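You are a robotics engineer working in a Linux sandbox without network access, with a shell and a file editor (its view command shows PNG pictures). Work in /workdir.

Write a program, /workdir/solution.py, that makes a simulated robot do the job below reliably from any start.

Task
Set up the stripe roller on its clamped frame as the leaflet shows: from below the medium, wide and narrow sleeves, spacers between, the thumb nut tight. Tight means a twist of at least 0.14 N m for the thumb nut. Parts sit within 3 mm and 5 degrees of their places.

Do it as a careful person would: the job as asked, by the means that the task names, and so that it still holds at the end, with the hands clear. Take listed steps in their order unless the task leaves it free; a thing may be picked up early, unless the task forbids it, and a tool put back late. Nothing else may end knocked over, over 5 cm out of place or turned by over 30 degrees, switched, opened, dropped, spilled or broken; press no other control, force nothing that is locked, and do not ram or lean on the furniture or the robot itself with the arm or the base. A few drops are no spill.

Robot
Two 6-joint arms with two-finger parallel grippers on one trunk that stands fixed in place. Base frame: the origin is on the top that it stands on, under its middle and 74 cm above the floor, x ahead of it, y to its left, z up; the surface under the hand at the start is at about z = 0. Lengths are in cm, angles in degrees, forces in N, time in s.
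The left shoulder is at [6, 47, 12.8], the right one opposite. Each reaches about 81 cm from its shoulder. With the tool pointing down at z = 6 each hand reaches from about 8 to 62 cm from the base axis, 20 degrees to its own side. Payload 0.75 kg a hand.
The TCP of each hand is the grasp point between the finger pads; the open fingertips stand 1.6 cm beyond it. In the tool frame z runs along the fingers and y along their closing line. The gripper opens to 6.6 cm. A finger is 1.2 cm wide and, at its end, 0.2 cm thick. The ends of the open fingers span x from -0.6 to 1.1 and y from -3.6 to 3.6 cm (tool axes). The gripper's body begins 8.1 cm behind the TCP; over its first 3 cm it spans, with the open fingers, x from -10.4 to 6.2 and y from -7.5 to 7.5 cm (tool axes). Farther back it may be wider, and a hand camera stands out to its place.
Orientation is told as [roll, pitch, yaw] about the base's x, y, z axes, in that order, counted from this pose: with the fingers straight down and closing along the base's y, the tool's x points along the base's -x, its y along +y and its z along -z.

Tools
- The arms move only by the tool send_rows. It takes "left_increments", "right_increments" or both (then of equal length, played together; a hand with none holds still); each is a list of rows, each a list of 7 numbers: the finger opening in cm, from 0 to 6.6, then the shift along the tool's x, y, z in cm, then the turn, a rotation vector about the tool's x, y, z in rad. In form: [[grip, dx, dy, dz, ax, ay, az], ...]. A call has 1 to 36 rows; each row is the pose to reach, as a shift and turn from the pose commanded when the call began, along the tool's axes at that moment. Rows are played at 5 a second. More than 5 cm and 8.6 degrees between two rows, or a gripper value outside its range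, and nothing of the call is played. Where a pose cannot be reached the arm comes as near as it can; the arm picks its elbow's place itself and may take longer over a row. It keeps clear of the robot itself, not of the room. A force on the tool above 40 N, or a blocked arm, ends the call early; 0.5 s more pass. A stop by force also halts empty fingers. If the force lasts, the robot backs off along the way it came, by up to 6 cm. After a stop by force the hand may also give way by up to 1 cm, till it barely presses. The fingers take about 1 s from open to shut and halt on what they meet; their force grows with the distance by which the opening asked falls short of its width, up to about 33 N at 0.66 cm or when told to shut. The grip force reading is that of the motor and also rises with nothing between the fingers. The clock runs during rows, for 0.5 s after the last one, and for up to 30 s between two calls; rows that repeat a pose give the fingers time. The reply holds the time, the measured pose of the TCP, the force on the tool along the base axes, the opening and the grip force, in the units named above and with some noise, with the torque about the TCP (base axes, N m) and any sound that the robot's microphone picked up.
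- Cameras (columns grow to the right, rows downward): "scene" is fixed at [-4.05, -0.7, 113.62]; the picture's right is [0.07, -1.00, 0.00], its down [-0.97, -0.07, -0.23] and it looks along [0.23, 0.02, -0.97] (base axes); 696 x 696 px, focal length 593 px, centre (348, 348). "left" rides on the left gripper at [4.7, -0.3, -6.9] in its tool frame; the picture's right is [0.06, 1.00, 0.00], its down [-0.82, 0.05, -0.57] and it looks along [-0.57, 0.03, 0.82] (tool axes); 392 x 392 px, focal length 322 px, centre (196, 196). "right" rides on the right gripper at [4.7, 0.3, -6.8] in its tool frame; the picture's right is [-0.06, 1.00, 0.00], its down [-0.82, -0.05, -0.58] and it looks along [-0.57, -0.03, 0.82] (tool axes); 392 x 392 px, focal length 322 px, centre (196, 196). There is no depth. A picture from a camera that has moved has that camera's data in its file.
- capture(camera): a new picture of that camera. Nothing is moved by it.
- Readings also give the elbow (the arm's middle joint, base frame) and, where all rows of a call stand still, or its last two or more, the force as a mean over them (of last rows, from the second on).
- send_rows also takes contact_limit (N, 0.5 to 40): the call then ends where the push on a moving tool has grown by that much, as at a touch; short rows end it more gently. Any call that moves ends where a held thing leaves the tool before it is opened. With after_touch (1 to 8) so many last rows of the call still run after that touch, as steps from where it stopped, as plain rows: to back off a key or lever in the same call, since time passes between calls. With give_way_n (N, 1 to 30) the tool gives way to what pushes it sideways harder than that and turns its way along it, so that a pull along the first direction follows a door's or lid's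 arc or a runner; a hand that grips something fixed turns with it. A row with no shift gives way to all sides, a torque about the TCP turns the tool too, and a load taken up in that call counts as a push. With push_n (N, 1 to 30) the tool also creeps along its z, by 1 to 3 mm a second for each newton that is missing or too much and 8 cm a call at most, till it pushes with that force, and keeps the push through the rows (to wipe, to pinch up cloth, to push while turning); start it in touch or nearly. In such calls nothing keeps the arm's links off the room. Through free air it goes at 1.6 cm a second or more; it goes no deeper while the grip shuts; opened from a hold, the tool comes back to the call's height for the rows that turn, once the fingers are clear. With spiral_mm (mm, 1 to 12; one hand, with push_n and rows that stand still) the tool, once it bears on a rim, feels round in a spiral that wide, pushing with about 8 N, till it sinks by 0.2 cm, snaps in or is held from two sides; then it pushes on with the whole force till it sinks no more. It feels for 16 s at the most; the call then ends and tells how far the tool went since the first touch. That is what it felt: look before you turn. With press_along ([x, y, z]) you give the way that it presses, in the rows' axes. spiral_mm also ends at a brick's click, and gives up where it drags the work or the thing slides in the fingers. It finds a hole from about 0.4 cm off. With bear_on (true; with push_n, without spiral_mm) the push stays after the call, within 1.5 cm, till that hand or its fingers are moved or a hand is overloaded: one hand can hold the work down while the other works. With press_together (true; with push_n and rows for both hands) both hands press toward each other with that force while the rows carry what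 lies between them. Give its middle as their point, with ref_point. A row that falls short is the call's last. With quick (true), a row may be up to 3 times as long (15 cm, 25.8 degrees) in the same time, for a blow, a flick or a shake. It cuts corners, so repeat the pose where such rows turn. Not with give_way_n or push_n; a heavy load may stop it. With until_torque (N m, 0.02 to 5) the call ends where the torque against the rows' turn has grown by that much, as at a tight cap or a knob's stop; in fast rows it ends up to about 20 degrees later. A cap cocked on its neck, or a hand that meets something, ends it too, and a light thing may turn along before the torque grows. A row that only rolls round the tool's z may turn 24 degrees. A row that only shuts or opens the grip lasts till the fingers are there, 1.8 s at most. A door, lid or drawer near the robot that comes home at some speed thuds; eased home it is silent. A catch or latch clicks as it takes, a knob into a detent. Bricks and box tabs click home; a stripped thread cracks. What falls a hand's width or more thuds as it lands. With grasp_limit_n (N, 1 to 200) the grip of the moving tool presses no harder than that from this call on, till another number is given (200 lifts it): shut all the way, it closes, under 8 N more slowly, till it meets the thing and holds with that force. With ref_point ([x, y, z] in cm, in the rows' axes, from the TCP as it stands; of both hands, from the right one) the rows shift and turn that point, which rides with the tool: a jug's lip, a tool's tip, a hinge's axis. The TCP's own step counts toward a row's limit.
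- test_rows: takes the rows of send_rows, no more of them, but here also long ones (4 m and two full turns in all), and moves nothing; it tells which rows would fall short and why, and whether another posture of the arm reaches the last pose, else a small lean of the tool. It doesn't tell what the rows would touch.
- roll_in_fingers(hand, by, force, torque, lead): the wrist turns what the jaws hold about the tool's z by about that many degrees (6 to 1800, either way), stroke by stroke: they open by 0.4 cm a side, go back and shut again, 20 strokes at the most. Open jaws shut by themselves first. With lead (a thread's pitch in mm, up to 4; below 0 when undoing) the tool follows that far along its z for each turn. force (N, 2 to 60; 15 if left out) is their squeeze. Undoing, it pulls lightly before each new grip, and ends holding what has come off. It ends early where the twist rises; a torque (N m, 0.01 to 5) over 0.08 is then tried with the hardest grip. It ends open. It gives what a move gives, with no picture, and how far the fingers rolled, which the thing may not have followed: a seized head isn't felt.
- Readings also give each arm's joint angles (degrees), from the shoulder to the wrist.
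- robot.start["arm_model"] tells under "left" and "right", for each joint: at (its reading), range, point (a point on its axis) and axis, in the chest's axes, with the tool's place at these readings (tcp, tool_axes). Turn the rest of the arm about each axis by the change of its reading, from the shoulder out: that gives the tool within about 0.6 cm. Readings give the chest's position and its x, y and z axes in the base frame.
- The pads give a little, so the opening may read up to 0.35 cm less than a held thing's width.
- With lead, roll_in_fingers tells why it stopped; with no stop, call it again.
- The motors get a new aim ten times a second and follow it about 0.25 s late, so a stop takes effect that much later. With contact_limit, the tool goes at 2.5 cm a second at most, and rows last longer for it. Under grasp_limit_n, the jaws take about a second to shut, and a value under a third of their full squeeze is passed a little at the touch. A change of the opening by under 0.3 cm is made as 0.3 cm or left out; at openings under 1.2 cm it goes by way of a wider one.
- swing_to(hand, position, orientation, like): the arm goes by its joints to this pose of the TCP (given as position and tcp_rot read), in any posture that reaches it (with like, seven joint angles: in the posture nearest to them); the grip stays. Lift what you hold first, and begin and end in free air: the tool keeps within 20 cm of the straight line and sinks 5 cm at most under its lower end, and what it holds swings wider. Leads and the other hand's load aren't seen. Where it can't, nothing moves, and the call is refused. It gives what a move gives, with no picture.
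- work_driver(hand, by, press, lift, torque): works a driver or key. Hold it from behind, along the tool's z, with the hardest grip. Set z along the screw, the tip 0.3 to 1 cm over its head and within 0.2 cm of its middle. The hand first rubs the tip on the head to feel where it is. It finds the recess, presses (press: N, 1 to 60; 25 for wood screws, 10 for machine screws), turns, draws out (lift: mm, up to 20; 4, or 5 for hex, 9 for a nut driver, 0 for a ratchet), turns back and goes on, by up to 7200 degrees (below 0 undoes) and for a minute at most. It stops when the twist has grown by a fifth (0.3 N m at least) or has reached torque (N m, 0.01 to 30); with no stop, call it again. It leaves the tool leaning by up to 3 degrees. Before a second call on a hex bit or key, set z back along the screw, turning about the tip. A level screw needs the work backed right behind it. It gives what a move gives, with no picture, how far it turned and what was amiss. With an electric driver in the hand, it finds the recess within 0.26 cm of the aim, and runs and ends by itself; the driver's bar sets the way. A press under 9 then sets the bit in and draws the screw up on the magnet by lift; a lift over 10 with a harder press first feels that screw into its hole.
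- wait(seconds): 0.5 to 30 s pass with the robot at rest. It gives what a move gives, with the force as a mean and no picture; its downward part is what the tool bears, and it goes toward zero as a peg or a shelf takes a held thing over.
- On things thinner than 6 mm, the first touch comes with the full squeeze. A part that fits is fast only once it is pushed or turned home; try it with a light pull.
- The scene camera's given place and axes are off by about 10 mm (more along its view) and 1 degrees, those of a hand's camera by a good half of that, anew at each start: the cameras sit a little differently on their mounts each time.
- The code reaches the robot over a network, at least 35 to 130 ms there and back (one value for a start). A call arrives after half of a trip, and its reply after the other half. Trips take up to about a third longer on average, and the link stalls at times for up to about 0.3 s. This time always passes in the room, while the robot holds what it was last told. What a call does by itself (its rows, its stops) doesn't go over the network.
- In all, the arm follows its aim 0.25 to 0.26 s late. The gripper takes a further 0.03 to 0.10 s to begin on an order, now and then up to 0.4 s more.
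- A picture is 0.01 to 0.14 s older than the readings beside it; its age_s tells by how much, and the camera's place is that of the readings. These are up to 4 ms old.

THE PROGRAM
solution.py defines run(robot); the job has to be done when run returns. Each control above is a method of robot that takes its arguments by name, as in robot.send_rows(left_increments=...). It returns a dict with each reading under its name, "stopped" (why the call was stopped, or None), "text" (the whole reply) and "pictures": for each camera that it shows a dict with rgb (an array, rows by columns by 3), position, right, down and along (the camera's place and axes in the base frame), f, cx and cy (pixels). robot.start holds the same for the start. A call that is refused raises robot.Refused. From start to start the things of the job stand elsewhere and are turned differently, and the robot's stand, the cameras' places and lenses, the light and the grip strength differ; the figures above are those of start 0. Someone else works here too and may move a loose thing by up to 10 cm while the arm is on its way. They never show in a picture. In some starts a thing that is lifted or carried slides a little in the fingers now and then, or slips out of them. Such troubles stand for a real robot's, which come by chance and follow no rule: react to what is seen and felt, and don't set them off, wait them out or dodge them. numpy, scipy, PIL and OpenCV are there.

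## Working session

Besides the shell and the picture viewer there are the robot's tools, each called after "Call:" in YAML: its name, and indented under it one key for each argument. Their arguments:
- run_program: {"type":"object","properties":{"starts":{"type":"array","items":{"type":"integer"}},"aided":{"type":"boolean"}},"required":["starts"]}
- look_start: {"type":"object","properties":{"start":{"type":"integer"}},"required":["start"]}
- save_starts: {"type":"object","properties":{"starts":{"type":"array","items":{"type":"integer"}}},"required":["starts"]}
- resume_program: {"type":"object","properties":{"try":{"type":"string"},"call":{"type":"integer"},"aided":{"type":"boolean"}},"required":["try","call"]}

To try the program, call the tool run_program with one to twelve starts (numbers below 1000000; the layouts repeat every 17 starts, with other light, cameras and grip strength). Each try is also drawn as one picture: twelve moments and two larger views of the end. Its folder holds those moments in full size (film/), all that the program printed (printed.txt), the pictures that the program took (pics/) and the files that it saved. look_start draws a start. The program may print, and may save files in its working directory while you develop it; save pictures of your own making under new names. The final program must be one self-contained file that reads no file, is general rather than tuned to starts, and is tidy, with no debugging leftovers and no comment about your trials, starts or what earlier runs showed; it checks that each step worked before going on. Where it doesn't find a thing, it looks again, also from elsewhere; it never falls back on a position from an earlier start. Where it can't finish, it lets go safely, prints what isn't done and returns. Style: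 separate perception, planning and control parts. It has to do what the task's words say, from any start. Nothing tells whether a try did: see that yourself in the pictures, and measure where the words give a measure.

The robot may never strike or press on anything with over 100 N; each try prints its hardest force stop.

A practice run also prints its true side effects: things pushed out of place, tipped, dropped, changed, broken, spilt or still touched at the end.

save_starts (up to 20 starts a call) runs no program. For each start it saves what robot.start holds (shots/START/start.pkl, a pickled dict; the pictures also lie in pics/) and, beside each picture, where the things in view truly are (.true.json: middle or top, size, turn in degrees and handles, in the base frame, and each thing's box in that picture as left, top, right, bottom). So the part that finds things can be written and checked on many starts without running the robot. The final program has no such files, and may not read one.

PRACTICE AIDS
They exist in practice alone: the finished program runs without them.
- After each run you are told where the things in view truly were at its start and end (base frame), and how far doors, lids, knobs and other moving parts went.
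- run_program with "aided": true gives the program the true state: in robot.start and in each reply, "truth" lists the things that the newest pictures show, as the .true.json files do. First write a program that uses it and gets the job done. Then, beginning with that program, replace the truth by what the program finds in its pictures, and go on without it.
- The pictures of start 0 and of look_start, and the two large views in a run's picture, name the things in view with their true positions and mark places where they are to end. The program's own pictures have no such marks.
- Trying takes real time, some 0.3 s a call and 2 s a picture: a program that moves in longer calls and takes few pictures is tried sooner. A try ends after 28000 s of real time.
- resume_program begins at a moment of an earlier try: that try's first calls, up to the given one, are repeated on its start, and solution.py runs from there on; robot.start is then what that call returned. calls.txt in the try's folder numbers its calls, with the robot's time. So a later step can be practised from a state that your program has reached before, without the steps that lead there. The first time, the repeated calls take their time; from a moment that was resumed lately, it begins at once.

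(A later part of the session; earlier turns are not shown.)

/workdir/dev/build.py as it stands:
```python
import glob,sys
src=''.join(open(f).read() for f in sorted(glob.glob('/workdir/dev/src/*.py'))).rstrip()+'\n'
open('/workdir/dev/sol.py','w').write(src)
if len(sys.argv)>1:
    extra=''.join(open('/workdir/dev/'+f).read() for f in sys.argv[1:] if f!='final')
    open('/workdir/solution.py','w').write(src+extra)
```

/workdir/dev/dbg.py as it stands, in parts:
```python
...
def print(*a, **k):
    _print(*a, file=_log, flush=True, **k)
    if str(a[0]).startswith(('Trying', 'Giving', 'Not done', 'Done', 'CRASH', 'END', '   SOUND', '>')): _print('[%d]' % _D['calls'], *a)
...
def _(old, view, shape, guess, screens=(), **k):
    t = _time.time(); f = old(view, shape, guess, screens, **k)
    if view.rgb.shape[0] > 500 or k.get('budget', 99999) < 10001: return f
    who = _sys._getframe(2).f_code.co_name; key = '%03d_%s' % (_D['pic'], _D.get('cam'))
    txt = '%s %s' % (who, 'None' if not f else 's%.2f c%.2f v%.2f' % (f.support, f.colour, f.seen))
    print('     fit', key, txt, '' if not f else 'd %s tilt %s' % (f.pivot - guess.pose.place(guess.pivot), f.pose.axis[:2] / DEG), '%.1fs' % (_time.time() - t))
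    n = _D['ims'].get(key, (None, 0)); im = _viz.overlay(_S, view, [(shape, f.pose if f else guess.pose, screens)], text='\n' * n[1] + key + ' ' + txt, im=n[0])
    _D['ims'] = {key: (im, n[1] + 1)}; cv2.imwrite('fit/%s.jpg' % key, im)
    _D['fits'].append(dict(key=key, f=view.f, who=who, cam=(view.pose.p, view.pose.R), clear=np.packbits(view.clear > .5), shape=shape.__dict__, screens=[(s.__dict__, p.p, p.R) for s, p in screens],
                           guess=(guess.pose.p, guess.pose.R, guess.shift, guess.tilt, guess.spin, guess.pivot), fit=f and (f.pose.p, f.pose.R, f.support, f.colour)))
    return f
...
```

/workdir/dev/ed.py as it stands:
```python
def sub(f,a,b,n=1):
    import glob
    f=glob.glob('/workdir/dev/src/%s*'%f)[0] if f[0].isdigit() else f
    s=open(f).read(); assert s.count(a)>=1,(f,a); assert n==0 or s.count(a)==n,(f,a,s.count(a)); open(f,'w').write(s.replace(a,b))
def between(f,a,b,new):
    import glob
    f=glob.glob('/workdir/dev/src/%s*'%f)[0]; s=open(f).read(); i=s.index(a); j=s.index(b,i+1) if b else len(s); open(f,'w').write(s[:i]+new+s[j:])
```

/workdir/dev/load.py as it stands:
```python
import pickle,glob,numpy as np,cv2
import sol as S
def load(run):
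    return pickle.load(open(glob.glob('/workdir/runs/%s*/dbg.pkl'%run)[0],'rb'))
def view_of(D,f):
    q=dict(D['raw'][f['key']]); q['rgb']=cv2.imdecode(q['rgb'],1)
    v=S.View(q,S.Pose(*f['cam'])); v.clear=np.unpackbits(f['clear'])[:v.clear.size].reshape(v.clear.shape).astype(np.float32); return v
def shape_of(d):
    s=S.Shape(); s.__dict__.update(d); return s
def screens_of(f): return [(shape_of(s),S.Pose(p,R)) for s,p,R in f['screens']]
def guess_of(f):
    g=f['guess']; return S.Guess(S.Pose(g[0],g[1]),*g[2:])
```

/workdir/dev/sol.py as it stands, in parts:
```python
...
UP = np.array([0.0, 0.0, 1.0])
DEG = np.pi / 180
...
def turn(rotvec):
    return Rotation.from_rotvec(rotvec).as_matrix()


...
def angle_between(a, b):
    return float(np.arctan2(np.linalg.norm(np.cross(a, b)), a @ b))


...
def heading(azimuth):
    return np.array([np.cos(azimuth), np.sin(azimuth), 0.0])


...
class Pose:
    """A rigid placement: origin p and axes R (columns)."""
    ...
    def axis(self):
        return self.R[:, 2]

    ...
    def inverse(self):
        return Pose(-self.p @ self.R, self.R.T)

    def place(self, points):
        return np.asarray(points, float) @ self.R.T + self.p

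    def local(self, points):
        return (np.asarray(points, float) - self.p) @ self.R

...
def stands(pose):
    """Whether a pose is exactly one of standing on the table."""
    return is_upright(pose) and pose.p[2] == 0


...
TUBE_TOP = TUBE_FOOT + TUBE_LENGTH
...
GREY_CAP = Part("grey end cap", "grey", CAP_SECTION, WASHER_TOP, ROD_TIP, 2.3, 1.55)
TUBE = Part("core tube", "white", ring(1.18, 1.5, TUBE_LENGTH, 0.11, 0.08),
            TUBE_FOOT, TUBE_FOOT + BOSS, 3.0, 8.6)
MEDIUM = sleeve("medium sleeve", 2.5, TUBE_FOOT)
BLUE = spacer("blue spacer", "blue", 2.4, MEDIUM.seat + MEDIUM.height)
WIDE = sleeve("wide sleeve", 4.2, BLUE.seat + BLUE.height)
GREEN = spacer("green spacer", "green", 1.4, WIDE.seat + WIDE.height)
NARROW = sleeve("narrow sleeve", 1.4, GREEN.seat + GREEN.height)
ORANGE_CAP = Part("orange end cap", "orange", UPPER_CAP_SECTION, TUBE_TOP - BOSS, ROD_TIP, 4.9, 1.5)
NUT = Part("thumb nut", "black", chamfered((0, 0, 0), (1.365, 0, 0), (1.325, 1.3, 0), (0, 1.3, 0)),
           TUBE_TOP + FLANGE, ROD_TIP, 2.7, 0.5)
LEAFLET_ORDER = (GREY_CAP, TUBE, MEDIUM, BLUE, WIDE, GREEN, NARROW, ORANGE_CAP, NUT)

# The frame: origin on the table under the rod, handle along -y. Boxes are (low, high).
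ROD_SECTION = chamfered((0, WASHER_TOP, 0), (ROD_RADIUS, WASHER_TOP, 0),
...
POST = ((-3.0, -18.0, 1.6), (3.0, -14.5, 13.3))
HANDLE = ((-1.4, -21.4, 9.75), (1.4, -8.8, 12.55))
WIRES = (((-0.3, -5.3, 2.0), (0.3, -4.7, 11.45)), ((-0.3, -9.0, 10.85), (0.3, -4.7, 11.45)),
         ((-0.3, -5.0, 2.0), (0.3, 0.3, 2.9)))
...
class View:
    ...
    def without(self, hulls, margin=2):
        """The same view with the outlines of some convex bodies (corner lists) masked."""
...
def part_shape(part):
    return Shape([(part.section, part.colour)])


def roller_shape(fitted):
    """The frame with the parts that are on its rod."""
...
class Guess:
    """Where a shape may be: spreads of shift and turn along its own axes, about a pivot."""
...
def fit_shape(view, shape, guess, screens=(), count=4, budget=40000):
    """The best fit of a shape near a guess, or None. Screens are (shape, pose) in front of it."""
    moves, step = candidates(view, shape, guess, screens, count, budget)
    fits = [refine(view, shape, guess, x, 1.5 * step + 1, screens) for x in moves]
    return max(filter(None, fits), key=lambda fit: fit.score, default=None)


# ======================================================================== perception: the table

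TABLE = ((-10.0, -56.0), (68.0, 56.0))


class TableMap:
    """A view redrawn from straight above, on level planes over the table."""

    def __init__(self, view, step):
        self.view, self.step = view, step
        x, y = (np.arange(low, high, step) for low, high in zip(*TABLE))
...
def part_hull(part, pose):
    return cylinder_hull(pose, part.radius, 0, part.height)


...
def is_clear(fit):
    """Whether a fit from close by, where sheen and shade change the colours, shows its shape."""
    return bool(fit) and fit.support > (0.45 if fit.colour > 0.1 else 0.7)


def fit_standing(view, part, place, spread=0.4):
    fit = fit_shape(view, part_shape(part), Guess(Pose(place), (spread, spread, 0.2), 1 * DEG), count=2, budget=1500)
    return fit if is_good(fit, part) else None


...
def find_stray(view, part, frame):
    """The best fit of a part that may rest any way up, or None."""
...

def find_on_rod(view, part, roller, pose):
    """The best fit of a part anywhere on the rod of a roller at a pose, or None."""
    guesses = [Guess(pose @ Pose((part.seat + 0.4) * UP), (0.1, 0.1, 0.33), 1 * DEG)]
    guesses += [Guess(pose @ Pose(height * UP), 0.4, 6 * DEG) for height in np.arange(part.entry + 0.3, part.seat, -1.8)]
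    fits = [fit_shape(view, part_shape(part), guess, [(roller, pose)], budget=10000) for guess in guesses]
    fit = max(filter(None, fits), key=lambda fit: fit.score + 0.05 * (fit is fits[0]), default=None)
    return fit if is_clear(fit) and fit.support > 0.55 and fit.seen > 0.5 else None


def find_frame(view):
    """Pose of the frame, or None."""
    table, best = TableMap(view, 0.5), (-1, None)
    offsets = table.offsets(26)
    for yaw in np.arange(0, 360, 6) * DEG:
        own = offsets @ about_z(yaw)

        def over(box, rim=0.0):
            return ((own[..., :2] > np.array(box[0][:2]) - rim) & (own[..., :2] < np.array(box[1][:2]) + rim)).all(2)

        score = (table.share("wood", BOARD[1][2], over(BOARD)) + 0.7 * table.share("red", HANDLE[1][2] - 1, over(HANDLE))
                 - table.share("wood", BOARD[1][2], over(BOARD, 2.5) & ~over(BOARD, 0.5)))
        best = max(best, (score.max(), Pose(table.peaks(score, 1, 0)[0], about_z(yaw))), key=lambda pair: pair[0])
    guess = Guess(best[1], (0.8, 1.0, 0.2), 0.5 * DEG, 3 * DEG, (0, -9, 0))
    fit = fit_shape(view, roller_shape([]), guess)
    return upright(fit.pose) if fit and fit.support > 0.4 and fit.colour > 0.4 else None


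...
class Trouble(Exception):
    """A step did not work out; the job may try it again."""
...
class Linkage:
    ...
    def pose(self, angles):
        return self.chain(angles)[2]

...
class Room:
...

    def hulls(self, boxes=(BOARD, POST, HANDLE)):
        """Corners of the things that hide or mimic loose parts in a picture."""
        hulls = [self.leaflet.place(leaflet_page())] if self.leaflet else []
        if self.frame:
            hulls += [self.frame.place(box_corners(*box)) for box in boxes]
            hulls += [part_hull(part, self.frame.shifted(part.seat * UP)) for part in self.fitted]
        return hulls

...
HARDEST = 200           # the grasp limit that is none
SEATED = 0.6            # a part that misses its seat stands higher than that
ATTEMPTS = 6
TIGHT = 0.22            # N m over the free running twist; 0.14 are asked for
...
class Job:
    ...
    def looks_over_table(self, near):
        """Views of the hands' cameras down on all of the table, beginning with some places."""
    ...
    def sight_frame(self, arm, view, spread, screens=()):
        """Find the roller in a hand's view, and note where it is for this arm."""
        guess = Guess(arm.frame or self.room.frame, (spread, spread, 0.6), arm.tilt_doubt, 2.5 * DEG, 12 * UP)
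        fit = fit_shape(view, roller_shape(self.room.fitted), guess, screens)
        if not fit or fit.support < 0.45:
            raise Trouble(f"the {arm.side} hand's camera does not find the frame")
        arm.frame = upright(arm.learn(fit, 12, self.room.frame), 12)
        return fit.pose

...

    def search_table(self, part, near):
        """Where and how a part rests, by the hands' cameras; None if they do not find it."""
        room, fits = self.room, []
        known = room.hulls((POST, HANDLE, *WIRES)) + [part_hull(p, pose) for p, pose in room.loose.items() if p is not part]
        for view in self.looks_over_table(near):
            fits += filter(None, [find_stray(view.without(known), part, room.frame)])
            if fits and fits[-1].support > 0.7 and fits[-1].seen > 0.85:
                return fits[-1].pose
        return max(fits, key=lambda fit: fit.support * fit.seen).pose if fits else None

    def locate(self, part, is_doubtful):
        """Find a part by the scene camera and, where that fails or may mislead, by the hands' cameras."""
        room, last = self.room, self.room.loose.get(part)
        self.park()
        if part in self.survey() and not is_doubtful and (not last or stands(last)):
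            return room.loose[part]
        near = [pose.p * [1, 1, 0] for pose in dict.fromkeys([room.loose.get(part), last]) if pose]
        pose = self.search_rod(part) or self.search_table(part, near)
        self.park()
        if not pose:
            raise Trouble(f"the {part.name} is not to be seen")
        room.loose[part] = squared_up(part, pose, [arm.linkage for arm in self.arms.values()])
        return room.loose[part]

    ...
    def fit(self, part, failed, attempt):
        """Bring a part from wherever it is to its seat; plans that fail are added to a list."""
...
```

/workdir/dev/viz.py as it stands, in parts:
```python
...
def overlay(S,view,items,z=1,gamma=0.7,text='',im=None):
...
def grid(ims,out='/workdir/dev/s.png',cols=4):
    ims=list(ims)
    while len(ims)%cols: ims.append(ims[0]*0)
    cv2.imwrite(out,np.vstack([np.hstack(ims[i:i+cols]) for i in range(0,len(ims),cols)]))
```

View /workdir/dev/s.png

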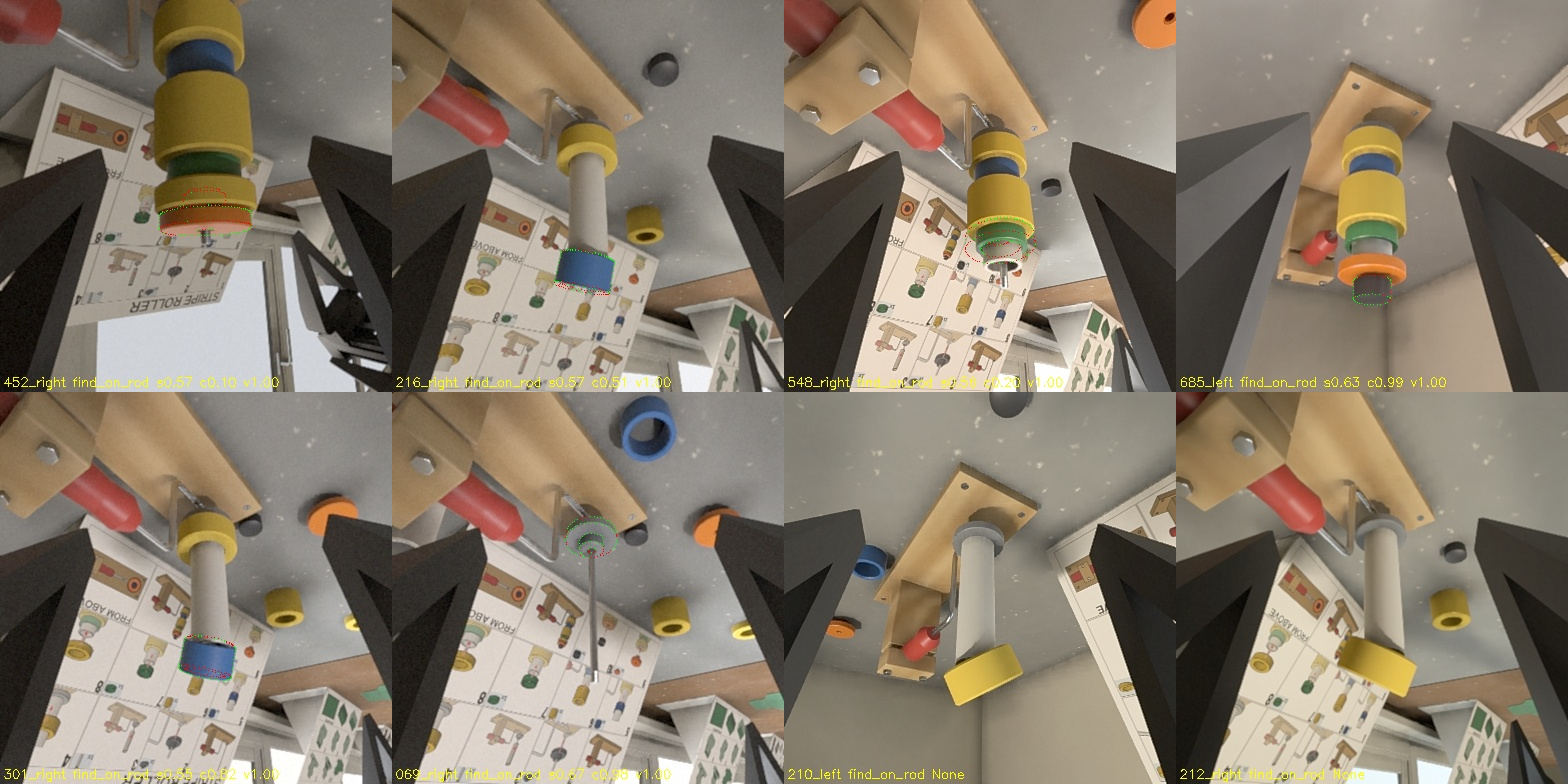

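```bash
cd /workdir/dev; cat > e.py <<'EOF'
from ed import *
between('40','def find_on_rod','def find_frame','''def find_on_rod(view, part, roller, pose):
    """The best fit of a part on the rod of a roller at a pose: on its seat, above it, or caught askew. Or None."""
    middle = part.height / 2 * UP
    seated = Guess(pose @ Pose((part.seat + 0.4) * UP), (0.1, 0.1, 0.33), 1 * DEG)
    raised = [Guess(pose @ Pose(height * UP), 0.4, 6 * DEG) for height in np.arange(part.entry + 0.3, part.seat, -1.8)]
    askew = [Guess(pose @ Pose(part.entry * UP + 0.6 * side + 0.3 * middle, lean) @ Pose(-middle), 0.4, 5 * DEG, pivot=middle)
             for side in (heading(k * np.pi / 4) for k in range(8 if part.is_reversible and part is not TUBE else 0))
             for lean in [turn(28 * DEG * np.cross(UP, side))]]

    def is_on_rod(fit):
        *aside, height = pose.local(fit.pose.place(middle)) - middle
        return height > part.seat - 0.5 and np.hypot(*aside) < (0.6 if height < part.seat + SEATED else 1.6)

    fits = [fit_shape(view, part_shape(part), guess, [(roller, pose)], budget=10000) for guess in [seated, *raised, *askew]]
    rated = [(fit.score + 0.05 * (fit is fits[0]), fit) for fit in fits
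             if is_clear(fit) and fit.support > 0.55 and fit.seen > 0.5 and is_on_rod(fit)]
    return max(rated, key=lambda pair: pair[0], default=(0, None))[1]


''')
sub('70','SEATED = 0.6            # a part that misses its seat stands higher than that\n','')
sub('20','LEAFLET_ORDER = (GREY_CAP, TUBE, MEDIUM, BLUE, WIDE, GREEN, NARROW, ORANGE_CAP, NUT)\n','LEAFLET_ORDER = (GREY_CAP, TUBE, MEDIUM, BLUE, WIDE, GREEN, NARROW, ORANGE_CAP, NUT)\nSEATED = 0.6    # a part that misses its seat stands higher than that\n')
EOF
python3 e.py; python3 build.py; cat > r1.py <<'EOF'
from load import *
from sol import *
import time,sys
np.set_printoptions(precision=2,suppress=True,linewidth=200)
def truth(T,name):
    T=T['things'] if isinstance(T,dict) else T or []
    return [(t['centre'],t.get('tilt')) for t in T if all(w in t['name'] for w in name.split())]
for run in sys.argv[1:]:
    D=load(run+'/../'+run)
    for f in D['strays']:
        if f['who']!='find_on_rod': continue
        part=[p for p in LEAFLET_ORDER if p.name==f['part']][0]; v=view_of(D,f); pose=Pose(*f['frame'])
        t=time.time(); fit=find_on_rod(v,part,roller_shape(LEAFLET_ORDER[:LEAFLET_ORDER.index(part)]),pose)
        tr=truth(f['truth'],part.name); on=bool(tr) and tr[0][0][2]>5
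        if fit or on:
            loc=fit and pose.inverse()@fit.pose
            flag='' if bool(fit)==on else '<<<<<'
            if flag or tr[0][1]>3 or fit.support<0.72: print(run,f['key'],part.name,fit and ('s%.2f c%.2f'%(fit.support,fit.colour),loc.place(part.height/2*UP),round(angle_between(loc.axis,UP)/DEG)),tr,'%.1fs'%(time.time()-t),flag)
EOF
(python3 r1.py 026_start0 026_start10 026_start13 026_start16 > a.txt &  python3 r1.py 026_start2 026_start5 026_start6 026_start8 > b.txt; wait); cat a.txt b.txt | sed 's/026_start//; s/array//'
```

```text
0 137_left core tube ('s0.72 c0.91', ([-0.05,  0.84, 12.99]), 0) [([30.6, -1.9, 11.1], 0)] 0.2s 
0 440_left narrow sleeve ('s0.69 c0.94', ([ 0.52,  0.37, 17.52]), 31) [([31.2, -1.9, 17.2], 31)] 1.2s 
0 442_right narrow sleeve ('s0.75 c0.74', ([ 0.7 ,  0.08, 17.33]), 31) [([31.2, -1.9, 17.2], 31)] 1.0s 
0 494_left narrow sleeve ('s0.69 c0.95', ([ 0.5 ,  0.39, 17.54]), 31) [([31.2, -1.9, 17.2], 31)] 1.0s 
0 496_right narrow sleeve ('s0.74 c0.77', ([ 0.67,  0.05, 17.36]), 30) [([31.2, -1.9, 17.2], 31)] 1.0s 
0 549_left narrow sleeve ('s0.69 c0.94', ([ 0.53,  0.34, 17.48]), 31) [([31.2, -1.9, 17.2], 31)] 1.3s 
0 551_right narrow sleeve ('s0.75 c0.74', ([ 0.7 ,  0.09, 17.33]), 30) [([31.2, -1.9, 17.2], 31)] 1.1s 
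0 604_left narrow sleeve ('s0.67 c0.95', ([ 0.55,  0.36, 17.47]), 31) [([31.2, -1.9, 17.2], 31)] 1.1s 
0 606_right narrow sleeve ('s0.75 c0.83', ([ 0.73,  0.12, 17.32]), 30) [([31.2, -1.9, 17.2], 31)] 1.1s 
0 659_left narrow sleeve ('s0.69 c0.94', ([ 0.55,  0.36, 17.47]), 31) [([31.2, -1.9, 17.2], 31)] 1.4s 
0 661_right narrow sleeve ('s0.73 c0.80', ([ 0.73,  0.12, 17.33]), 30) [([31.2, -1.9, 17.2], 31)] 1.2s 
10 210_left medium sleeve ('s0.78 c0.98', ([ 0.57,  0.27, 17.98]), 30) [([36.2, -7.1, 17.6], 30)] 1.4s 
10 212_right medium sleeve ('s0.65 c0.87', ([ 0.6 , -0.06, 17.85]), 31) [([36.2, -7.1, 17.6], 30)] 1.4s 
10 265_left medium sleeve ('s0.79 c0.98', ([ 0.61,  0.24, 17.97]), 30) [([36.2, -7.1, 17.6], 30)] 1.5s 
10 267_right medium sleeve ('s0.59 c0.83', ([ 0.64, -0.05, 17.84]), 31) [([36.2, -7.1, 17.6], 30)] 1.2s 
10 324_left medium sleeve ('s0.79 c0.98', ([ 0.6 ,  0.27, 17.98]), 30) [([36.2, -7.1, 17.6], 30)] 1.3s 
10 326_right medium sleeve ('s0.58 c0.87', ([ 0.75,  0.04, 17.71]), 31) [([36.2, -7.1, 17.6], 30)] 1.6s 
10 385_left medium sleeve ('s0.78 c0.98', ([ 0.61,  0.25, 17.98]), 30) [([36.2, -7.1, 17.6], 30)] 1.7s 
10 387_right medium sleeve ('s0.63 c0.88', ([ 0.63, -0.  , 17.85]), 30) [([36.2, -7.1, 17.6], 30)] 1.5s 
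10 444_left medium sleeve ('s0.79 c0.98', ([ 0.59,  0.26, 17.97]), 30) [([36.2, -7.1, 17.6], 30)] 1.3s 
10 446_right medium sleeve ('s0.62 c0.84', ([ 0.62, -0.06, 17.87]), 31) [([36.2, -7.1, 17.6], 30)] 1.1s 
13 214_left blue spacer ('s0.90 c0.96', ([ 0.3 ,  0.33, 17.96]), 21) [([35.9, -6.8, 17.6], 21)] 0.8s 
13 216_right blue spacer ('s0.85 c0.90', ([ 0.58,  0.32, 17.61]), 22) [([35.9, -6.8, 17.6], 21)] 0.8s 
13 364_right green spacer ('s0.82 c0.40', ([-0.03, -0.06, 15.01]), 1) [([35.5, -6.9, 14.9], 180)] 1.4s 
13 452_right orange end cap ('s0.57 c0.10', ([ 0.05, -0.04, 16.97]), 1) [([35.5, -6.9, 17.0], 0)] 0.3s 
16 251_left blue spacer ('s0.91 c0.99', ([ 0.3 ,  0.53, 17.95]), 23) [([31.0, -1.7, 17.6], 23)] 0.8s 
16 253_right blue spacer ('s0.84 c0.83', ([ 0.43,  0.25, 17.78]), 23) [([31.0, -1.7, 17.6], 23)] 0.8s 
16 478_left wide sleeve ('s0.82 c0.90', ([-0.01,  0.08, 12.15]), 1) [([30.5, -2.1, 12.1], 180)] 1.2s 
16 685_left thumb nut ('s0.63 c0.99', ([ 0.14, -0.08, 18.94]), 1) [([30.5, -2.0, 19.1], 0)] 0.1s 
2 066_right grey end cap ('s0.70 c0.98', ([-0.09, -0.12,  5.61]), 1) [([35.5, -2.0, 5.3], 0)] 0.8s 
5 506_left thumb nut ('s0.71 c1.00', ([ 0.03, -0.12, 19.13]), 2) [([25.5, -2.0, 19.2], 0)] 0.1s 
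5 508_right thumb nut ('s0.69 c0.77', ([ 0.08,  0.08, 19.14]), 1) [([25.5, -2.0, 19.2], 0)] 0.1s 
6 069_right grey end cap ('s0.67 c0.98', ([-0.04, -0.06,  5.47]), 1) [([35.5, -2.0, 5.3], 0)] 0.8s 
6 247_left blue spacer ('s0.92 c1.00', ([ 0.51,  0.6 , 17.85]), 31) [([36.1, -1.6, 17.6], 30)] 0.9s 
6 249_right blue spacer ('s0.80 c0.56', ([ 0.76,  0.54, 17.55]), 30) [([36.1, -1.6, 17.6], 30)] 1.0s 
6 299_left blue spacer ('s0.93 c1.00', ([ 0.46,  0.64, 17.83]), 31) [([36.1, -1.6, 17.6], 30)] 1.0s 
6 301_right blue spacer ('s0.79 c0.58', ([ 0.8 ,  0.58, 17.54]), 30) [([36.1, -1.6, 17.6], 30)] 1.1s 
6 313_left blue spacer ('s0.92 c1.00', ([ 0.48,  0.6 , 17.86]), 31) [([36.1, -1.6, 17.6], 30)] 1.2s 
6 315_right blue spacer ('s0.79 c0.56', ([ 0.69,  0.51, 17.62]), 29) [([36.1, -1.6, 17.6], 30)] 1.1s 
6 365_left blue spacer ('s0.91 c0.99', ([ 0.48,  0.59, 17.81]), 31) [([36.1, -1.6, 17.6], 30)] 0.9s 
6 367_right blue spacer ('s0.81 c0.59', ([ 0.76,  0.58, 17.57]), 30) [([36.1, -1.6, 17.6], 30)] 0.9s 
6 413_left blue spacer ('s0.91 c1.00', ([ 0.5 ,  0.57, 17.86]), 31) [([36.1, -1.6, 17.6], 30)] 1.0s 
6 415_right blue spacer ('s0.79 c0.56', ([ 0.76,  0.56, 17.56]), 30) [([36.1, -1.6, 17.6], 30)] 1.2s 
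```

```bash
cd /workdir/dev; cat > e.py <<'EOF'
from ed import *
between('40','def find_on_rod','def find_frame','''def find_on_rod(view, part, roller, pose):
    """The best fit of a part on the rod of a roller at a pose: on its seat, above it, or caught askew. Or None."""
    middle = part.height / 2 * UP
    guesses = [Guess(pose @ Pose((part.seat + 0.4) * UP), (0.1, 0.1, 0.33), 1 * DEG)]
    for height in np.arange(part.entry + 0.3, part.seat, -1.8):
        guesses.append(Guess(pose @ Pose(height * UP), 0.4, 6 * DEG))
    for side in map(heading, np.arange(8 if part.entry == TUBE_TOP else 0) * np.pi / 4):
        askew = Pose(TUBE_TOP * UP + 0.6 * side + 0.3 * middle, turn(28 * DEG * np.cross(UP, side)))
        guesses.append(Guess(pose @ askew @ Pose(-middle), 0.4, 5 * DEG, pivot=middle))
    fits = [fit_shape(view, part_shape(part), guess, [(roller, pose)], budget=10000) for guess in guesses]
    fit = max(filter(None, fits), key=lambda fit: fit.score + 0.05 * (fit is fits[0]), default=None)
    if not is_clear(fit) or fit.support < 0.55 or fit.seen < 0.5:
        return None
    *aside, height = pose.local(fit.pose.p)
    return fit if height > part.seat - SEATED and np.hypot(*aside) < 1.3 else None


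''')
EOF
python3 e.py; python3 build.py; (python3 r1.py 026_start0 026_start10 026_start13 026_start16 > a.txt &  python3 r1.py 026_start2 026_start5 026_start6 026_start8 > b.txt; wait); cat a.txt b.txt | sed 's/026_start//; s/array//' | grep -v ", 3[01])\]"; cat a.txt b.txt | grep -c ", 3[01])\]"; grep "<<<" a.txt b.txt;  grep "137_left\|548_right" ../runs/026_start0/log.txt ../runs/026_start16/log.txt
```

```text
13 214_left blue spacer ('s0.90 c0.96', ([ 0.3 ,  0.33, 17.96]), 21) [([35.9, -6.8, 17.6], 21)] 0.9s 
13 216_right blue spacer ('s0.85 c0.90', ([ 0.58,  0.32, 17.61]), 22) [([35.9, -6.8, 17.6], 21)] 0.9s 
13 364_right green spacer ('s0.82 c0.40', ([-0.03, -0.06, 15.01]), 1) [([35.5, -6.9, 14.9], 180)] 1.0s 
13 452_right orange end cap ('s0.57 c0.10', ([ 0.05, -0.04, 16.97]), 1) [([35.5, -6.9, 17.0], 0)] 0.3s 
16 251_left blue spacer ('s0.91 c0.99', ([ 0.3 ,  0.53, 17.95]), 23) [([31.0, -1.7, 17.6], 23)] 0.8s 
16 253_right blue spacer ('s0.84 c0.83', ([ 0.43,  0.25, 17.78]), 23) [([31.0, -1.7, 17.6], 23)] 0.9s 
16 478_left wide sleeve ('s0.82 c0.90', ([-0.01,  0.08, 12.15]), 1) [([30.5, -2.1, 12.1], 180)] 1.1s 
16 685_left thumb nut ('s0.63 c0.99', ([ 0.14, -0.08, 18.94]), 1) [([30.5, -2.0, 19.1], 0)] 0.1s 
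2 066_right grey end cap ('s0.70 c0.98', ([-0.09, -0.12,  5.61]), 1) [([35.5, -2.0, 5.3], 0)] 0.6s 
5 506_left thumb nut ('s0.71 c1.00', ([ 0.03, -0.12, 19.13]), 2) [([25.5, -2.0, 19.2], 0)] 0.1s 
5 508_right thumb nut ('s0.69 c0.77', ([ 0.08,  0.08, 19.14]), 1) [([25.5, -2.0, 19.2], 0)] 0.2s 
6 069_right grey end cap ('s0.67 c0.98', ([-0.04, -0.06,  5.47]), 1) [([35.5, -2.0, 5.3], 0)] 0.8s 
30
../runs/026_start0/log.txt:     fit 137_left sight_frame s0.74 c0.91 v1.00 d [ 0.42 -0.25 -0.07] tilt [-0.36 -0.58] 0.5s
../runs/026_start0/log.txt:     fit 137_left find_on_rod s0.84 c0.95 v1.00 (array([29.92, -2.1 ,  5.  ]), array([-0.01,  0.03,  1.  ])) 0.2s [([30.6, -1.9, 11.1], 0)]
../runs/026_start16/log.txt:     fit 548_right sight_frame s0.73 c0.75 v0.85 d [ 0.04  0.19 -0.05] tilt [0.03 0.29] 0.4s
../runs/026_start16/log.txt:     fit 548_right find_on_rod s0.56 c0.20 v1.00 (array([29.06, -1.31, 14.49]), array([-0.05, -0.01,  1.  ])) 0.2s [([24.2, 34.6, 0.7], 0)]
```

```bash
cd /workdir/runs; for d in 02[1-6]_start*; do echo -n "$d: "; awk '/== get_ready/{g=1} /== pick/{g=0} g && /sight_frame/{printf "%s %s %s %s %s %s %s | ", $4,$5,$8,$9,$10,$11,$12}' $d/log.txt; echo; done | cut -c1-200; grep -h "sight_frame" 02[3-6]_*/log.txt | awk '{print substr($4,2,3)}' | sort | uniq -c
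```

```text
021_start1: s0.79 c0.94 [ 0.48 -1.18 0.18] tilt | s0.84 c1.00 [1.45 0.21 0.88] tilt [-3.31 | 
021_start2: s0.85 c0.94 [-0.89 -1.43 0.46] tilt [-1.33 | s0.85 c0.88 [-0.15 -0.26 -0.8 ] tilt | 
021_start4: s0.82 c0.94 [-0.8 1.1 -0.44] tilt [0.07 | s0.91 c0.92 [ 0.01 0.53 -1.22] tilt | 
021_start5: s0.78 c0.90 [-1.16 -0.64 -0.69] tilt [-2.36 | s0.79 c0.94 [-0.09 -0.18 -0.4 ] tilt | 
021_start6: s0.81 c0.95 [-1.23 0.27 0.35] tilt [0.99 | s0.75 c0.95 [-0.15 0.61 0.56] tilt [-2.14 | 
021_start7: s0.78 c0.94 [ 0.68 -1.55 -0.37] tilt | s0.82 c0.95 [ 0.08 0.78 -1.21] tilt | 
022_start6: 
023_start10: s0.84 c0.93 [ 2.36 -1.72 -0.24] tilt | s0.85 c0.99 [ 2.66 -1.58 0.68] tilt | 
023_start11: s0.49 c0.88 [ 1.53 0.75 -1.17] tilt | s0.83 c0.78 [ 1.91 -2.27 -0.35] tilt | 
023_start6: s0.82 c0.95 [-1.25 0.25 0.33] tilt [1.08 | s0.75 c0.95 [-0.11 0.59 0.56] tilt [-2.09 | 
023_start7: s0.77 c0.94 [ 0.66 -1.55 -0.4 ] | s0.82 c0.95 [ 0.06 0.77 -1.21] tilt | 
023_start8: s0.85 c0.93 [-0.33 -1.64 0.93] tilt [1.67 | s0.83 c0.95 [ 0.54 -1.78 0.45] tilt | 
023_start9: s0.83 c0.95 [1.06 3.1 0.09] tilt [1.13 | s0.82 c0.90 [ 0.62 1.88 -1.48] tilt | 
024_start12: s0.81 c0.89 [ 1.81 1. -0.76] tilt | s0.86 c0.86 [1.11 0.9 0.73] tilt [-0.77 | 
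024_start13: s0.76 c0.93 [-1.18 -0.2 -0. ] tilt | s0.78 c0.99 [-1.51 -0.6 0.15] tilt [-0.94 | 
024_start14: s0.77 c0.93 [-0.24 1.64 -1.24] tilt [ | s0.82 c0.78 [-0.14 0.49 0.55] tilt [-0.24 | 
024_start15: s0.80 c0.94 [-1.65 0.25 -0.77] tilt [ | s0.84 c0.89 [-1.9 -1.06 -0.5 ] tilt | 
024_start7: s0.75 c0.94 [ 0.65 -1.52 -0.37] tilt | s0.83 c0.93 [-0.21 -0.06 -0.49] tilt [ | 
024_start9: s0.83 c0.95 [1.1 3.1 0.08] tilt [1.04 | s0.81 c0.88 [ 0.63 1.07 -0.6 ] | 
025_start0: s0.82 c0.93 [ 0.78 -0.97 0.93] tilt | s0.81 c0.99 [1.54 0.75 1. ] tilt | 
025_start1: s0.79 c0.94 [ 0.46 -1.15 0.11] tilt | s0.72 c0.82 [ 1.83 -0.02 0.66] tilt | 
025_start3: s0.78 c0.91 [ 3.33 -0.23 -0.43] tilt | s0.75 c0.89 [ 2.05 -1.8 -0.06] tilt | 
025_start4: s0.82 c0.96 [-0.87 1.14 -0.47] tilt [0.1 | s0.89 c0.94 [ 0.03 0.5 -1.22] tilt | 
026_start0: s0.82 c0.94 [ 0.82 -0.91 0.87] tilt | s0.82 c0.88 [1.57 0.72 1.19] tilt [ | 
026_start10: s0.86 c0.93 [ 2.3 -1.73 -0.24] tilt | s0.80 c1.00 [ 2.33 -2.24 -0.14] tilt | 
026_start13: s0.76 c0.94 [-1.3 -0.23 0.15] tilt [4.19 | s0.81 c0.96 [-1.47 -0.62 0.23] tilt [-0.78 | 
026_start16: s0.55 c0.95 [ 1.78 -1.45 1.77] tilt | s0.32 c0.94 [ 3.57 2.13 -0.15] tilt | s0.60 c0.97 [ 1.2 -1.83 -0.13] tilt | s0.76 c0.93 [3.64 0.76 0.03] tilt [-4.87 | 
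026_start2: s0.83 c0.95 [-0.83 -1.4 0.39] tilt [-1.29 | s0.86 c0.94 [-0.2 -0.42 -0.78] tilt [-1.31 | 
026_start5: s0.62 c0.92 [-1.6 0.68 0.11] tilt [-2.73 | s0.81 c0.92 [-0.05 -0.22 -0.35] tilt [-1.44 | 
026_start6: s0.82 c0.93 [-1.3 0.25 0.29] tilt [1.1 | s0.77 c0.96 [-0.07 0.6 0.55] tilt [-2.07 | 
026_start8: s0.83 c0.91 [-0.41 -1.66 0.94] tilt [1.64 | s0.77 c0.91 [ 0.36 -2.09 0.12] tilt | 
      1 0.3
      1 0.4
      4 0.5
    102 0.6
    176 0.7
     84 0.8awk: fatal: cannot open file `022_start6/log.txt' for reading: No such file or directory
```

```bash
cd /workdir/dev; cat > r2.py <<'EOF'
from load import *
from sol import *
import time,sys,viz
np.set_printoptions(precision=2,suppress=True,linewidth=200)
ims=[]
for run in sys.argv[1:]:
    D=load(run+'/../'+run)
    for f in D['fits']:
        if f['who']!='sight_frame' or f['guess'][2][0]<1.5: continue
        v=view_of(D,f); g=guess_of(f); sh=shape_of(f['shape']); out=[]
        for gg,kw in((g,{}),(g,dict(count=12,budget=150000)),(replace(g,shift=(2.2,2.2,0.9),tilt=3*DEG,spin=3*DEG),dict(count=16,budget=200000))):
            t=time.time(); fit=fit_shape(v,sh,gg,**kw); out.append('s%.2f %s %s %.1fs'%(fit.support,fit.pivot-g.pose.place(g.pivot),(fit.pose.axis[:2]/DEG).round(1),time.time()-t))
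        print(run,f['key'],*out,sep=' | '); ims.append(viz.overlay(S,v,[(sh,fit.pose)],text=run+f['key']))
viz.grid(ims,cols=4)
EOF
python3 r2.py 023_start11 026_start16 026_start5 025_start1 023_start9 025_start3
```

```text
023_start11 | 007_left | s0.49 [ 1.53  0.75 -1.17] [-4.7 -2.9] 0.2s | s0.59 [ 2.46  0.12 -1.27] [-3.8 -3.2] 0.4s | s0.65 [ 2.56 -1.05 -1.37] [-3.1 -4.3] 0.5s
023_start11 | 011_right | s0.83 [ 1.91 -2.27 -0.35] [-0.7  3. ] 0.2s | s0.83 [ 1.91 -2.27 -0.36] [-0.7  3. ] 0.4s | s0.83 [ 1.91 -2.27 -0.36] [-0.7  3. ] 0.5s
026_start16 | 008_left | s0.55 [ 1.78 -1.45  1.77] [2.6 1.9] 0.2s | s0.55 [ 1.78 -1.45  1.77] [2.5 1.9] 0.5s | s0.82 [ 1.73 -0.81  1.89] [2.6 6. ] 0.5s
026_start16 | 012_right | s0.32 [ 3.57  2.13 -0.15] [-2.1  0.1] 0.2s | s0.52 [ 3.67  2.4  -0.39] [-2.6  2.9] 0.4s | s0.86 [2.99 2.08 1.13] [-5.8  1.5] 0.5s
026_start16 | 020_left | s0.60 [ 1.2  -1.83 -0.13] [2.5 1.8] 0.2s | s0.78 [ 0.89 -1.25  0.52] [1.5 3.4] 0.3s | s0.81 [ 0.87 -1.23  0.41] [1.3 3.9] 0.5s
026_start16 | 024_right | s0.76 [3.64 0.76 0.03] [-4.9  2.7] 0.2s | s0.80 [ 3.55  0.77 -0.03] [-5.6  2.6] 0.4s | s0.78 [3.61 0.75 0.05] [-5.   2.8] 0.8s
026_start5 | 008_left | s0.62 [-1.6   0.68  0.11] [-2.7 -2.4] 0.2s | s0.77 [-1.12 -0.62 -0.73] [-2.3 -0.9] 0.4s | s0.69 [-1.21 -0.44 -0.23] [-1.9 -2.3] 0.5s
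026_start5 | 012_right | s0.81 [-0.05 -0.22 -0.35] [-1.4  0.4] 0.2s | s0.82 [-0.04 -0.19 -0.49] [-1.9  0.1] 0.4s | s0.81 [-0.04 -0.19 -0.49] [-1.9  0.1] 0.5s
025_start1 | 008_left | s0.79 [ 0.46 -1.15  0.11] [-1.9 -0.8] 0.2s | s0.79 [ 0.46 -1.15  0.11] [-1.9 -0.8] 0.4s | s0.79 [ 0.46 -1.15  0.11] [-1.9 -0.8] 0.5s
025_start1 | 012_right | s0.72 [ 1.83 -0.02  0.66] [-2.1  2.3] 0.2s | s0.80 [ 1.7  -0.24  0.48] [-3.4  0.7] 0.4s | s0.81 [ 1.7  -0.24  0.48] [-3.4  0.7] 0.6s
023_start9 | 007_left | s0.83 [1.06 3.1  0.09] [1.1 0.8] 0.2s | s0.83 [1.06 3.1  0.09] [1.1 0.8] 0.3s | s0.83 [1.06 3.1  0.09] [1.1 0.8] 0.5s
023_start9 | 011_right | s0.82 [ 0.62  1.88 -1.48] [3.6 0.9] 0.2s | s0.82 [ 0.62  1.88 -1.47] [3.6 0.9] 0.4s | s0.82 [ 0.63  1.89 -1.49] [3.6 0.9] 0.5s
025_start3 | 008_left | s0.78 [ 3.33 -0.23 -0.43] [ 2.6 -0.1] 0.2s | s0.78 [ 3.33 -0.23 -0.43] [ 2.6 -0.1] 0.4s | s0.78 [ 3.33 -0.23 -0.43] [ 2.6 -0.1] 0.5s
025_start3 | 012_right | s0.75 [ 2.05 -1.8  -0.06] [ 2.4 -0.3] 0.2s | s0.75 [ 2.05 -1.81 -0.06] [ 2.4 -0.3] 0.4s | s0.75 [ 2.05 -1.81 -0.06] [ 2.4 -0.3] 0.7s
```

```bash
cd /workdir/dev; cat > r2.py <<'EOF'
from load import *
from sol import *
import time,sys,viz
np.set_printoptions(precision=2,suppress=True,linewidth=200)
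def fit_widely(view, shape, guess):
    best = fit_shape(view, shape, guess, count=16, budget=200000)
    for _ in range(3):
        fit = best and fit_shape(view, shape, replace(guess, pose=best.pose, shift=0.8, tilt=2 * DEG, spin=2 * DEG), count=8, budget=100000)
        if not fit or fit.support < best.support + 0.02:
            break
        best = fit
    return best
for run in sys.argv[1:]:
    D=load(run+'/../'+run)
    for f in D['fits']:
        if f['who']!='sight_frame' or f['guess'][2][0]<1.5: continue
        v=view_of(D,f); g=guess_of(f); sh=shape_of(f['shape']); out=['%.2f'%f['fit'][2]]
        for gg in (g,replace(g,shift=(2.2,2.2,0.9),tilt=3*DEG,spin=3*DEG)):
            t=time.time(); fit=fit_widely(v,sh,gg); out.append('s%.2f %s %s %.1fs'%(fit.support,fit.pivot-g.pose.place(g.pivot),(fit.pose.axis[:2]/DEG).round(1),time.time()-t))
        print(run,f['key'],*out,sep=' | ')
EOF
python3 r2.py 023_start11 026_start16 026_start5 025_start1 023_start9 025_start3 > a.txt & python3 r2.py 026_start6 026_start8 026_start13 024_start14 024_start7 >b.txt; wait; cat a.txt b.txt
```

```text
023_start11 | 007_left | 0.49 | s0.82 [ 2.39 -1.04 -1.38] [-4.  -4.3] 2.0s | s0.81 [ 2.39 -1.05 -1.38] [-4.  -4.3] 1.6s
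023_start11 | 011_right | 0.83 | s0.83 [ 1.91 -2.27 -0.36] [-0.7  3. ] 1.3s | s0.83 [ 1.91 -2.27 -0.36] [-0.7  3. ] 1.1s
026_start16 | 008_left | 0.55 | s0.82 [ 1.72 -0.81  1.89] [2.6 6. ] 2.1s | s0.82 [ 1.73 -0.81  1.89] [2.6 6. ] 1.1s
026_start16 | 012_right | 0.32 | s0.86 [2.99 2.09 1.13] [-5.8  1.5] 1.4s | s0.86 [2.99 2.08 1.13] [-5.8  1.5] 1.3s
026_start16 | 020_left | 0.60 | s0.81 [ 0.87 -1.23  0.41] [1.3 3.9] 1.6s | s0.81 [ 0.87 -1.23  0.41] [1.3 3.9] 1.4s
026_start16 | 024_right | 0.76 | s0.80 [ 3.55  0.77 -0.03] [-5.6  2.6] 1.2s | s0.78 [3.61 0.75 0.05] [-5.   2.8] 1.2s
026_start5 | 008_left | 0.62 | s0.78 [-1.12 -0.62 -0.73] [-2.3 -0.9] 1.7s | s0.76 [-1.12 -0.63 -0.74] [-2.4 -0.8] 1.5s
026_start5 | 012_right | 0.81 | s0.82 [-0.04 -0.19 -0.49] [-1.9  0.1] 1.2s | s0.81 [-0.04 -0.19 -0.49] [-1.9  0.1] 1.1s
025_start1 | 008_left | 0.79 | s0.79 [ 0.46 -1.15  0.11] [-1.9 -0.8] 1.1s | s0.79 [ 0.46 -1.15  0.11] [-1.9 -0.8] 1.0s
025_start1 | 012_right | 0.72 | s0.80 [ 1.7  -0.24  0.48] [-3.4  0.7] 0.8s | s0.81 [ 1.7  -0.24  0.48] [-3.4  0.7] 0.7s
023_start9 | 007_left | 0.83 | s0.82 [ 1.07  3.09 -0.01] [0.9 1.1] 0.7s | s0.83 [1.06 3.1  0.09] [1.1 0.8] 0.7s
023_start9 | 011_right | 0.82 | s0.82 [ 0.62  1.88 -1.47] [3.6 0.9] 0.7s | s0.82 [ 0.63  1.89 -1.49] [3.6 0.9] 0.7s
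025_start3 | 008_left | 0.78 | s0.78 [ 3.33 -0.23 -0.43] [ 2.6 -0.1] 0.7s | s0.78 [ 3.33 -0.23 -0.43] [ 2.6 -0.1] 0.6s
025_start3 | 012_right | 0.75 | s0.75 [ 2.05 -1.8  -0.06] [ 2.4 -0.3] 0.8s | s0.75 [ 2.05 -1.81 -0.06] [ 2.4 -0.3] 0.9s
026_start6 | 008_left | 0.82 | s0.82 [-1.3   0.25  0.29] [1.1 1.2] 1.4s | s0.82 [-1.3   0.25  0.29] [1.1 1.2] 1.1s
026_start6 | 012_right | 0.77 | s0.77 [-0.07  0.6   0.55] [-2.1 -0. ] 1.1s | s0.77 [-0.07  0.59  0.56] [-2.1 -0. ] 1.0s
026_start8 | 008_left | 0.83 | s0.83 [-0.41 -1.66  0.94] [1.6 1.6] 1.4s | s0.83 [-0.41 -1.66  0.94] [1.6 1.6] 1.1s
026_start8 | 012_right | 0.77 | s0.77 [ 0.36 -2.09  0.12] [-1.8  2.3] 2.1s | s0.77 [ 0.36 -2.09  0.12] [-1.8  2.3] 1.4s
026_start13 | 008_left | 0.76 | s0.76 [-1.3  -0.23  0.15] [4.2 1.9] 1.2s | s0.76 [-1.3  -0.23  0.15] [4.2 1.9] 1.0s
026_start13 | 012_right | 0.81 | s0.80 [-1.46 -0.62  0.23] [-0.8  0.8] 1.3s | s0.80 [-1.46 -0.62  0.23] [-0.8  0.8] 0.8s
024_start14 | 007_left | 0.77 | s0.77 [-0.24  1.64 -1.24] [ 0.4 -3.6] 1.0s | s0.77 [-0.24  1.63 -1.24] [ 0.4 -3.6] 1.2s
024_start14 | 011_right | 0.82 | s0.83 [-0.19  0.46  0.72] [ 0.3 -1.9] 1.2s | s0.82 [-0.14  0.49  0.56] [-0.2 -2.2] 1.0s
024_start7 | 007_left | 0.75 | s0.75 [ 0.65 -1.52 -0.37] [-2.4  0.3] 1.5s | s0.75 [ 0.65 -1.52 -0.37] [-2.4  0.3] 1.1s
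024_start7 | 011_right | 0.83 | s0.83 [-0.21 -0.06 -0.49] [ 0.8 -2.4] 1.3s | s0.82 [-0.24 -0.11 -0.36] [ 1.1 -2.1] 1.2s
```

```bash
cd /workdir/dev; cat > e.py <<'EOF'
from ed import *
sub('30','''    return max(filter(None, fits), key=lambda fit: fit.score, default=None)
''','''    return max(filter(None, fits), key=lambda fit: fit.score, default=None)


def fit_with_care(view, shape, guess, screens=()):
    """The same, but a weak fit is bettered by a finer search and by searches round what that finds."""
    best = fit_shape(view, shape, guess, screens)
    for _ in range(4):
        if not best or best.support > 0.75:
            break
        best = max(filter(None, [best, fit_shape(view, shape, guess, screens, 12, 150000)]), key=lambda fit: fit.score)
        guess = replace(guess, pose=best.pose, shift=np.minimum(guess.shift, 0.8))
    return best
''')
sub('70','''        fit = fit_shape(view, roller_shape(self.room.fitted), guess, screens)
        if not fit or fit.support < 0.45:
            raise Trouble(f"the {arm.side} hand's camera does not find the frame")''','''        fit = fit_with_care(view, roller_shape(self.room.fitted), guess, screens)
        if not fit or fit.support < 0.5:
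            raise Trouble(f"the {arm.side} hand's camera does not find the frame")''')
between('70','    def search_table','    def locate','''    def without_others(self, view, part):
        """A hand's view with the known things masked; those that look like the part, where the view has them."""
        view = view.without(self.room.hulls((POST, HANDLE, *WIRES)))
        for other, pose in self.room.loose.items():
            if other is not part:
                fit = other.colour == part.colour and stands(pose) and fit_standing(view, other, pose.p, 1.0)
                view = view.without([part_hull(other, fit.pose if fit else pose)])
        return view

    def search_table(self, part, near):
        """Where and how a part rests, by the hands' cameras; None if they do not find it."""
        fits = []
        for view in self.looks_over_table(near):
            fit = find_stray(self.without_others(view, part), part, self.room.frame)
            if fit and not self.room.is_taken(part, fit.pose):
                fits.append(fit)
                if fit.support > 0.7 and fit.seen > 0.85:
                    return fit.pose
        return max(fits, key=lambda fit: fit.support * fit.seen).pose if fits else None

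''')
sub('50','''    def hulls(self, boxes''','''    def is_taken(self, part, pose):
        """Whether another part of the same colour is known to be at a place."""
        return any(other is not part and other.colour == part.colour and np.hypot(*(there.p - pose.p)[:2]) < 3.5
                   for other, there in self.loose.items())

    def hulls(self, boxes''')
EOF
python3 e.py; python3 build.py; cat > r2.py <<'EOF'
from load import *
from sol import *
import time,sys,viz
np.set_printoptions(precision=2,suppress=True,linewidth=200)
for run in sys.argv[1:]:
    D=load(run+'/../'+run)
    for f in D['fits']:
        if f['who']!='sight_frame' or (f['guess'][2][0]<1.5 and f['fit'][2]>0.62) or f['fit'][2]>0.75: continue
        v=view_of(D,f); g=guess_of(f); sh=shape_of(f['shape']); out=['%.2f'%f['fit'][2]]
        t=time.time(); fit=fit_with_care(v,sh,g,screens_of(f)); out.append('s%.2f %s %s %.1fs'%(fit.support,fit.pose.place(g.pivot)-Pose(*f['fit'][:2]).place(g.pivot),((fit.pose.axis-f['fit'][1][:,2])[:2]/DEG).round(1),time.time()-t))
        print(run,f['key'],*out,sep=' | ')
EOF
python3 r2.py 023_start11 026_start16 026_start5 025_start1 023_start9 025_start3 > a.txt & python3 r2.py 026_start6 026_start8 026_start13 024_start14 024_start7 >b.txt; wait; cat a.txt b.txt
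```

```text
023_start11 | 007_left | 0.49 | s0.82 [ 0.86 -1.8  -0.21] [ 0.6 -1.4] 1.6s
023_start11 | 245_left | 0.59 | s0.59 [ 0.  0. -0.] [ 0.1 -0. ] 4.1s
026_start16 | 008_left | 0.55 | s0.83 [-0.05  0.64  0.12] [0.1 4.1] 1.5s
026_start16 | 012_right | 0.32 | s0.86 [-0.58 -0.04  1.28] [-3.7  1.4] 1.6s
026_start16 | 020_left | 0.60 | s0.78 [-0.31  0.58  0.65] [-0.9  1.6] 0.7s
026_start16 | 565_right | 0.62 | s0.61 [-0. -0.  0.] [ 0.  -0.1] 4.7s
026_start16 | 590_left | 0.60 | s0.60 [-0.  0.  0.] [ 0. -0.] 4.8s
026_start5 | 008_left | 0.62 | s0.77 [ 0.48 -1.3  -0.83] [0.4 1.5] 0.5s
025_start1 | 012_right | 0.72 | s0.80 [-0.13 -0.21 -0.18] [-1.3 -1.7] 0.6s
025_start3 | 012_right | 0.75 | s0.75 [-0.   -0.    0.01] [-0.  0.] 0.6s
026_start6 | 299_left | 0.62 | s0.62 [0. 0. 0.] [0. 0.] 2.5s
026_start13 | 143_right | 0.60 | s0.62 [-0.06 -0.06 -0.16] [-0.2 -0.2] 3.1s
026_start13 | 214_left | 0.61 | s0.62 [ 0.01 -0.02 -0.03] [-0.   0.1] 2.6s
024_start14 | 309_left | 0.61 | s0.64 [ 0.04 -0.03 -0.05] [ 0.7 -0.8] 4.3s
024_start7 | 237_left | 0.55 | s0.64 [ 0.02 -0.05 -0.02] [-0.1 -0.2] 3.5s
```

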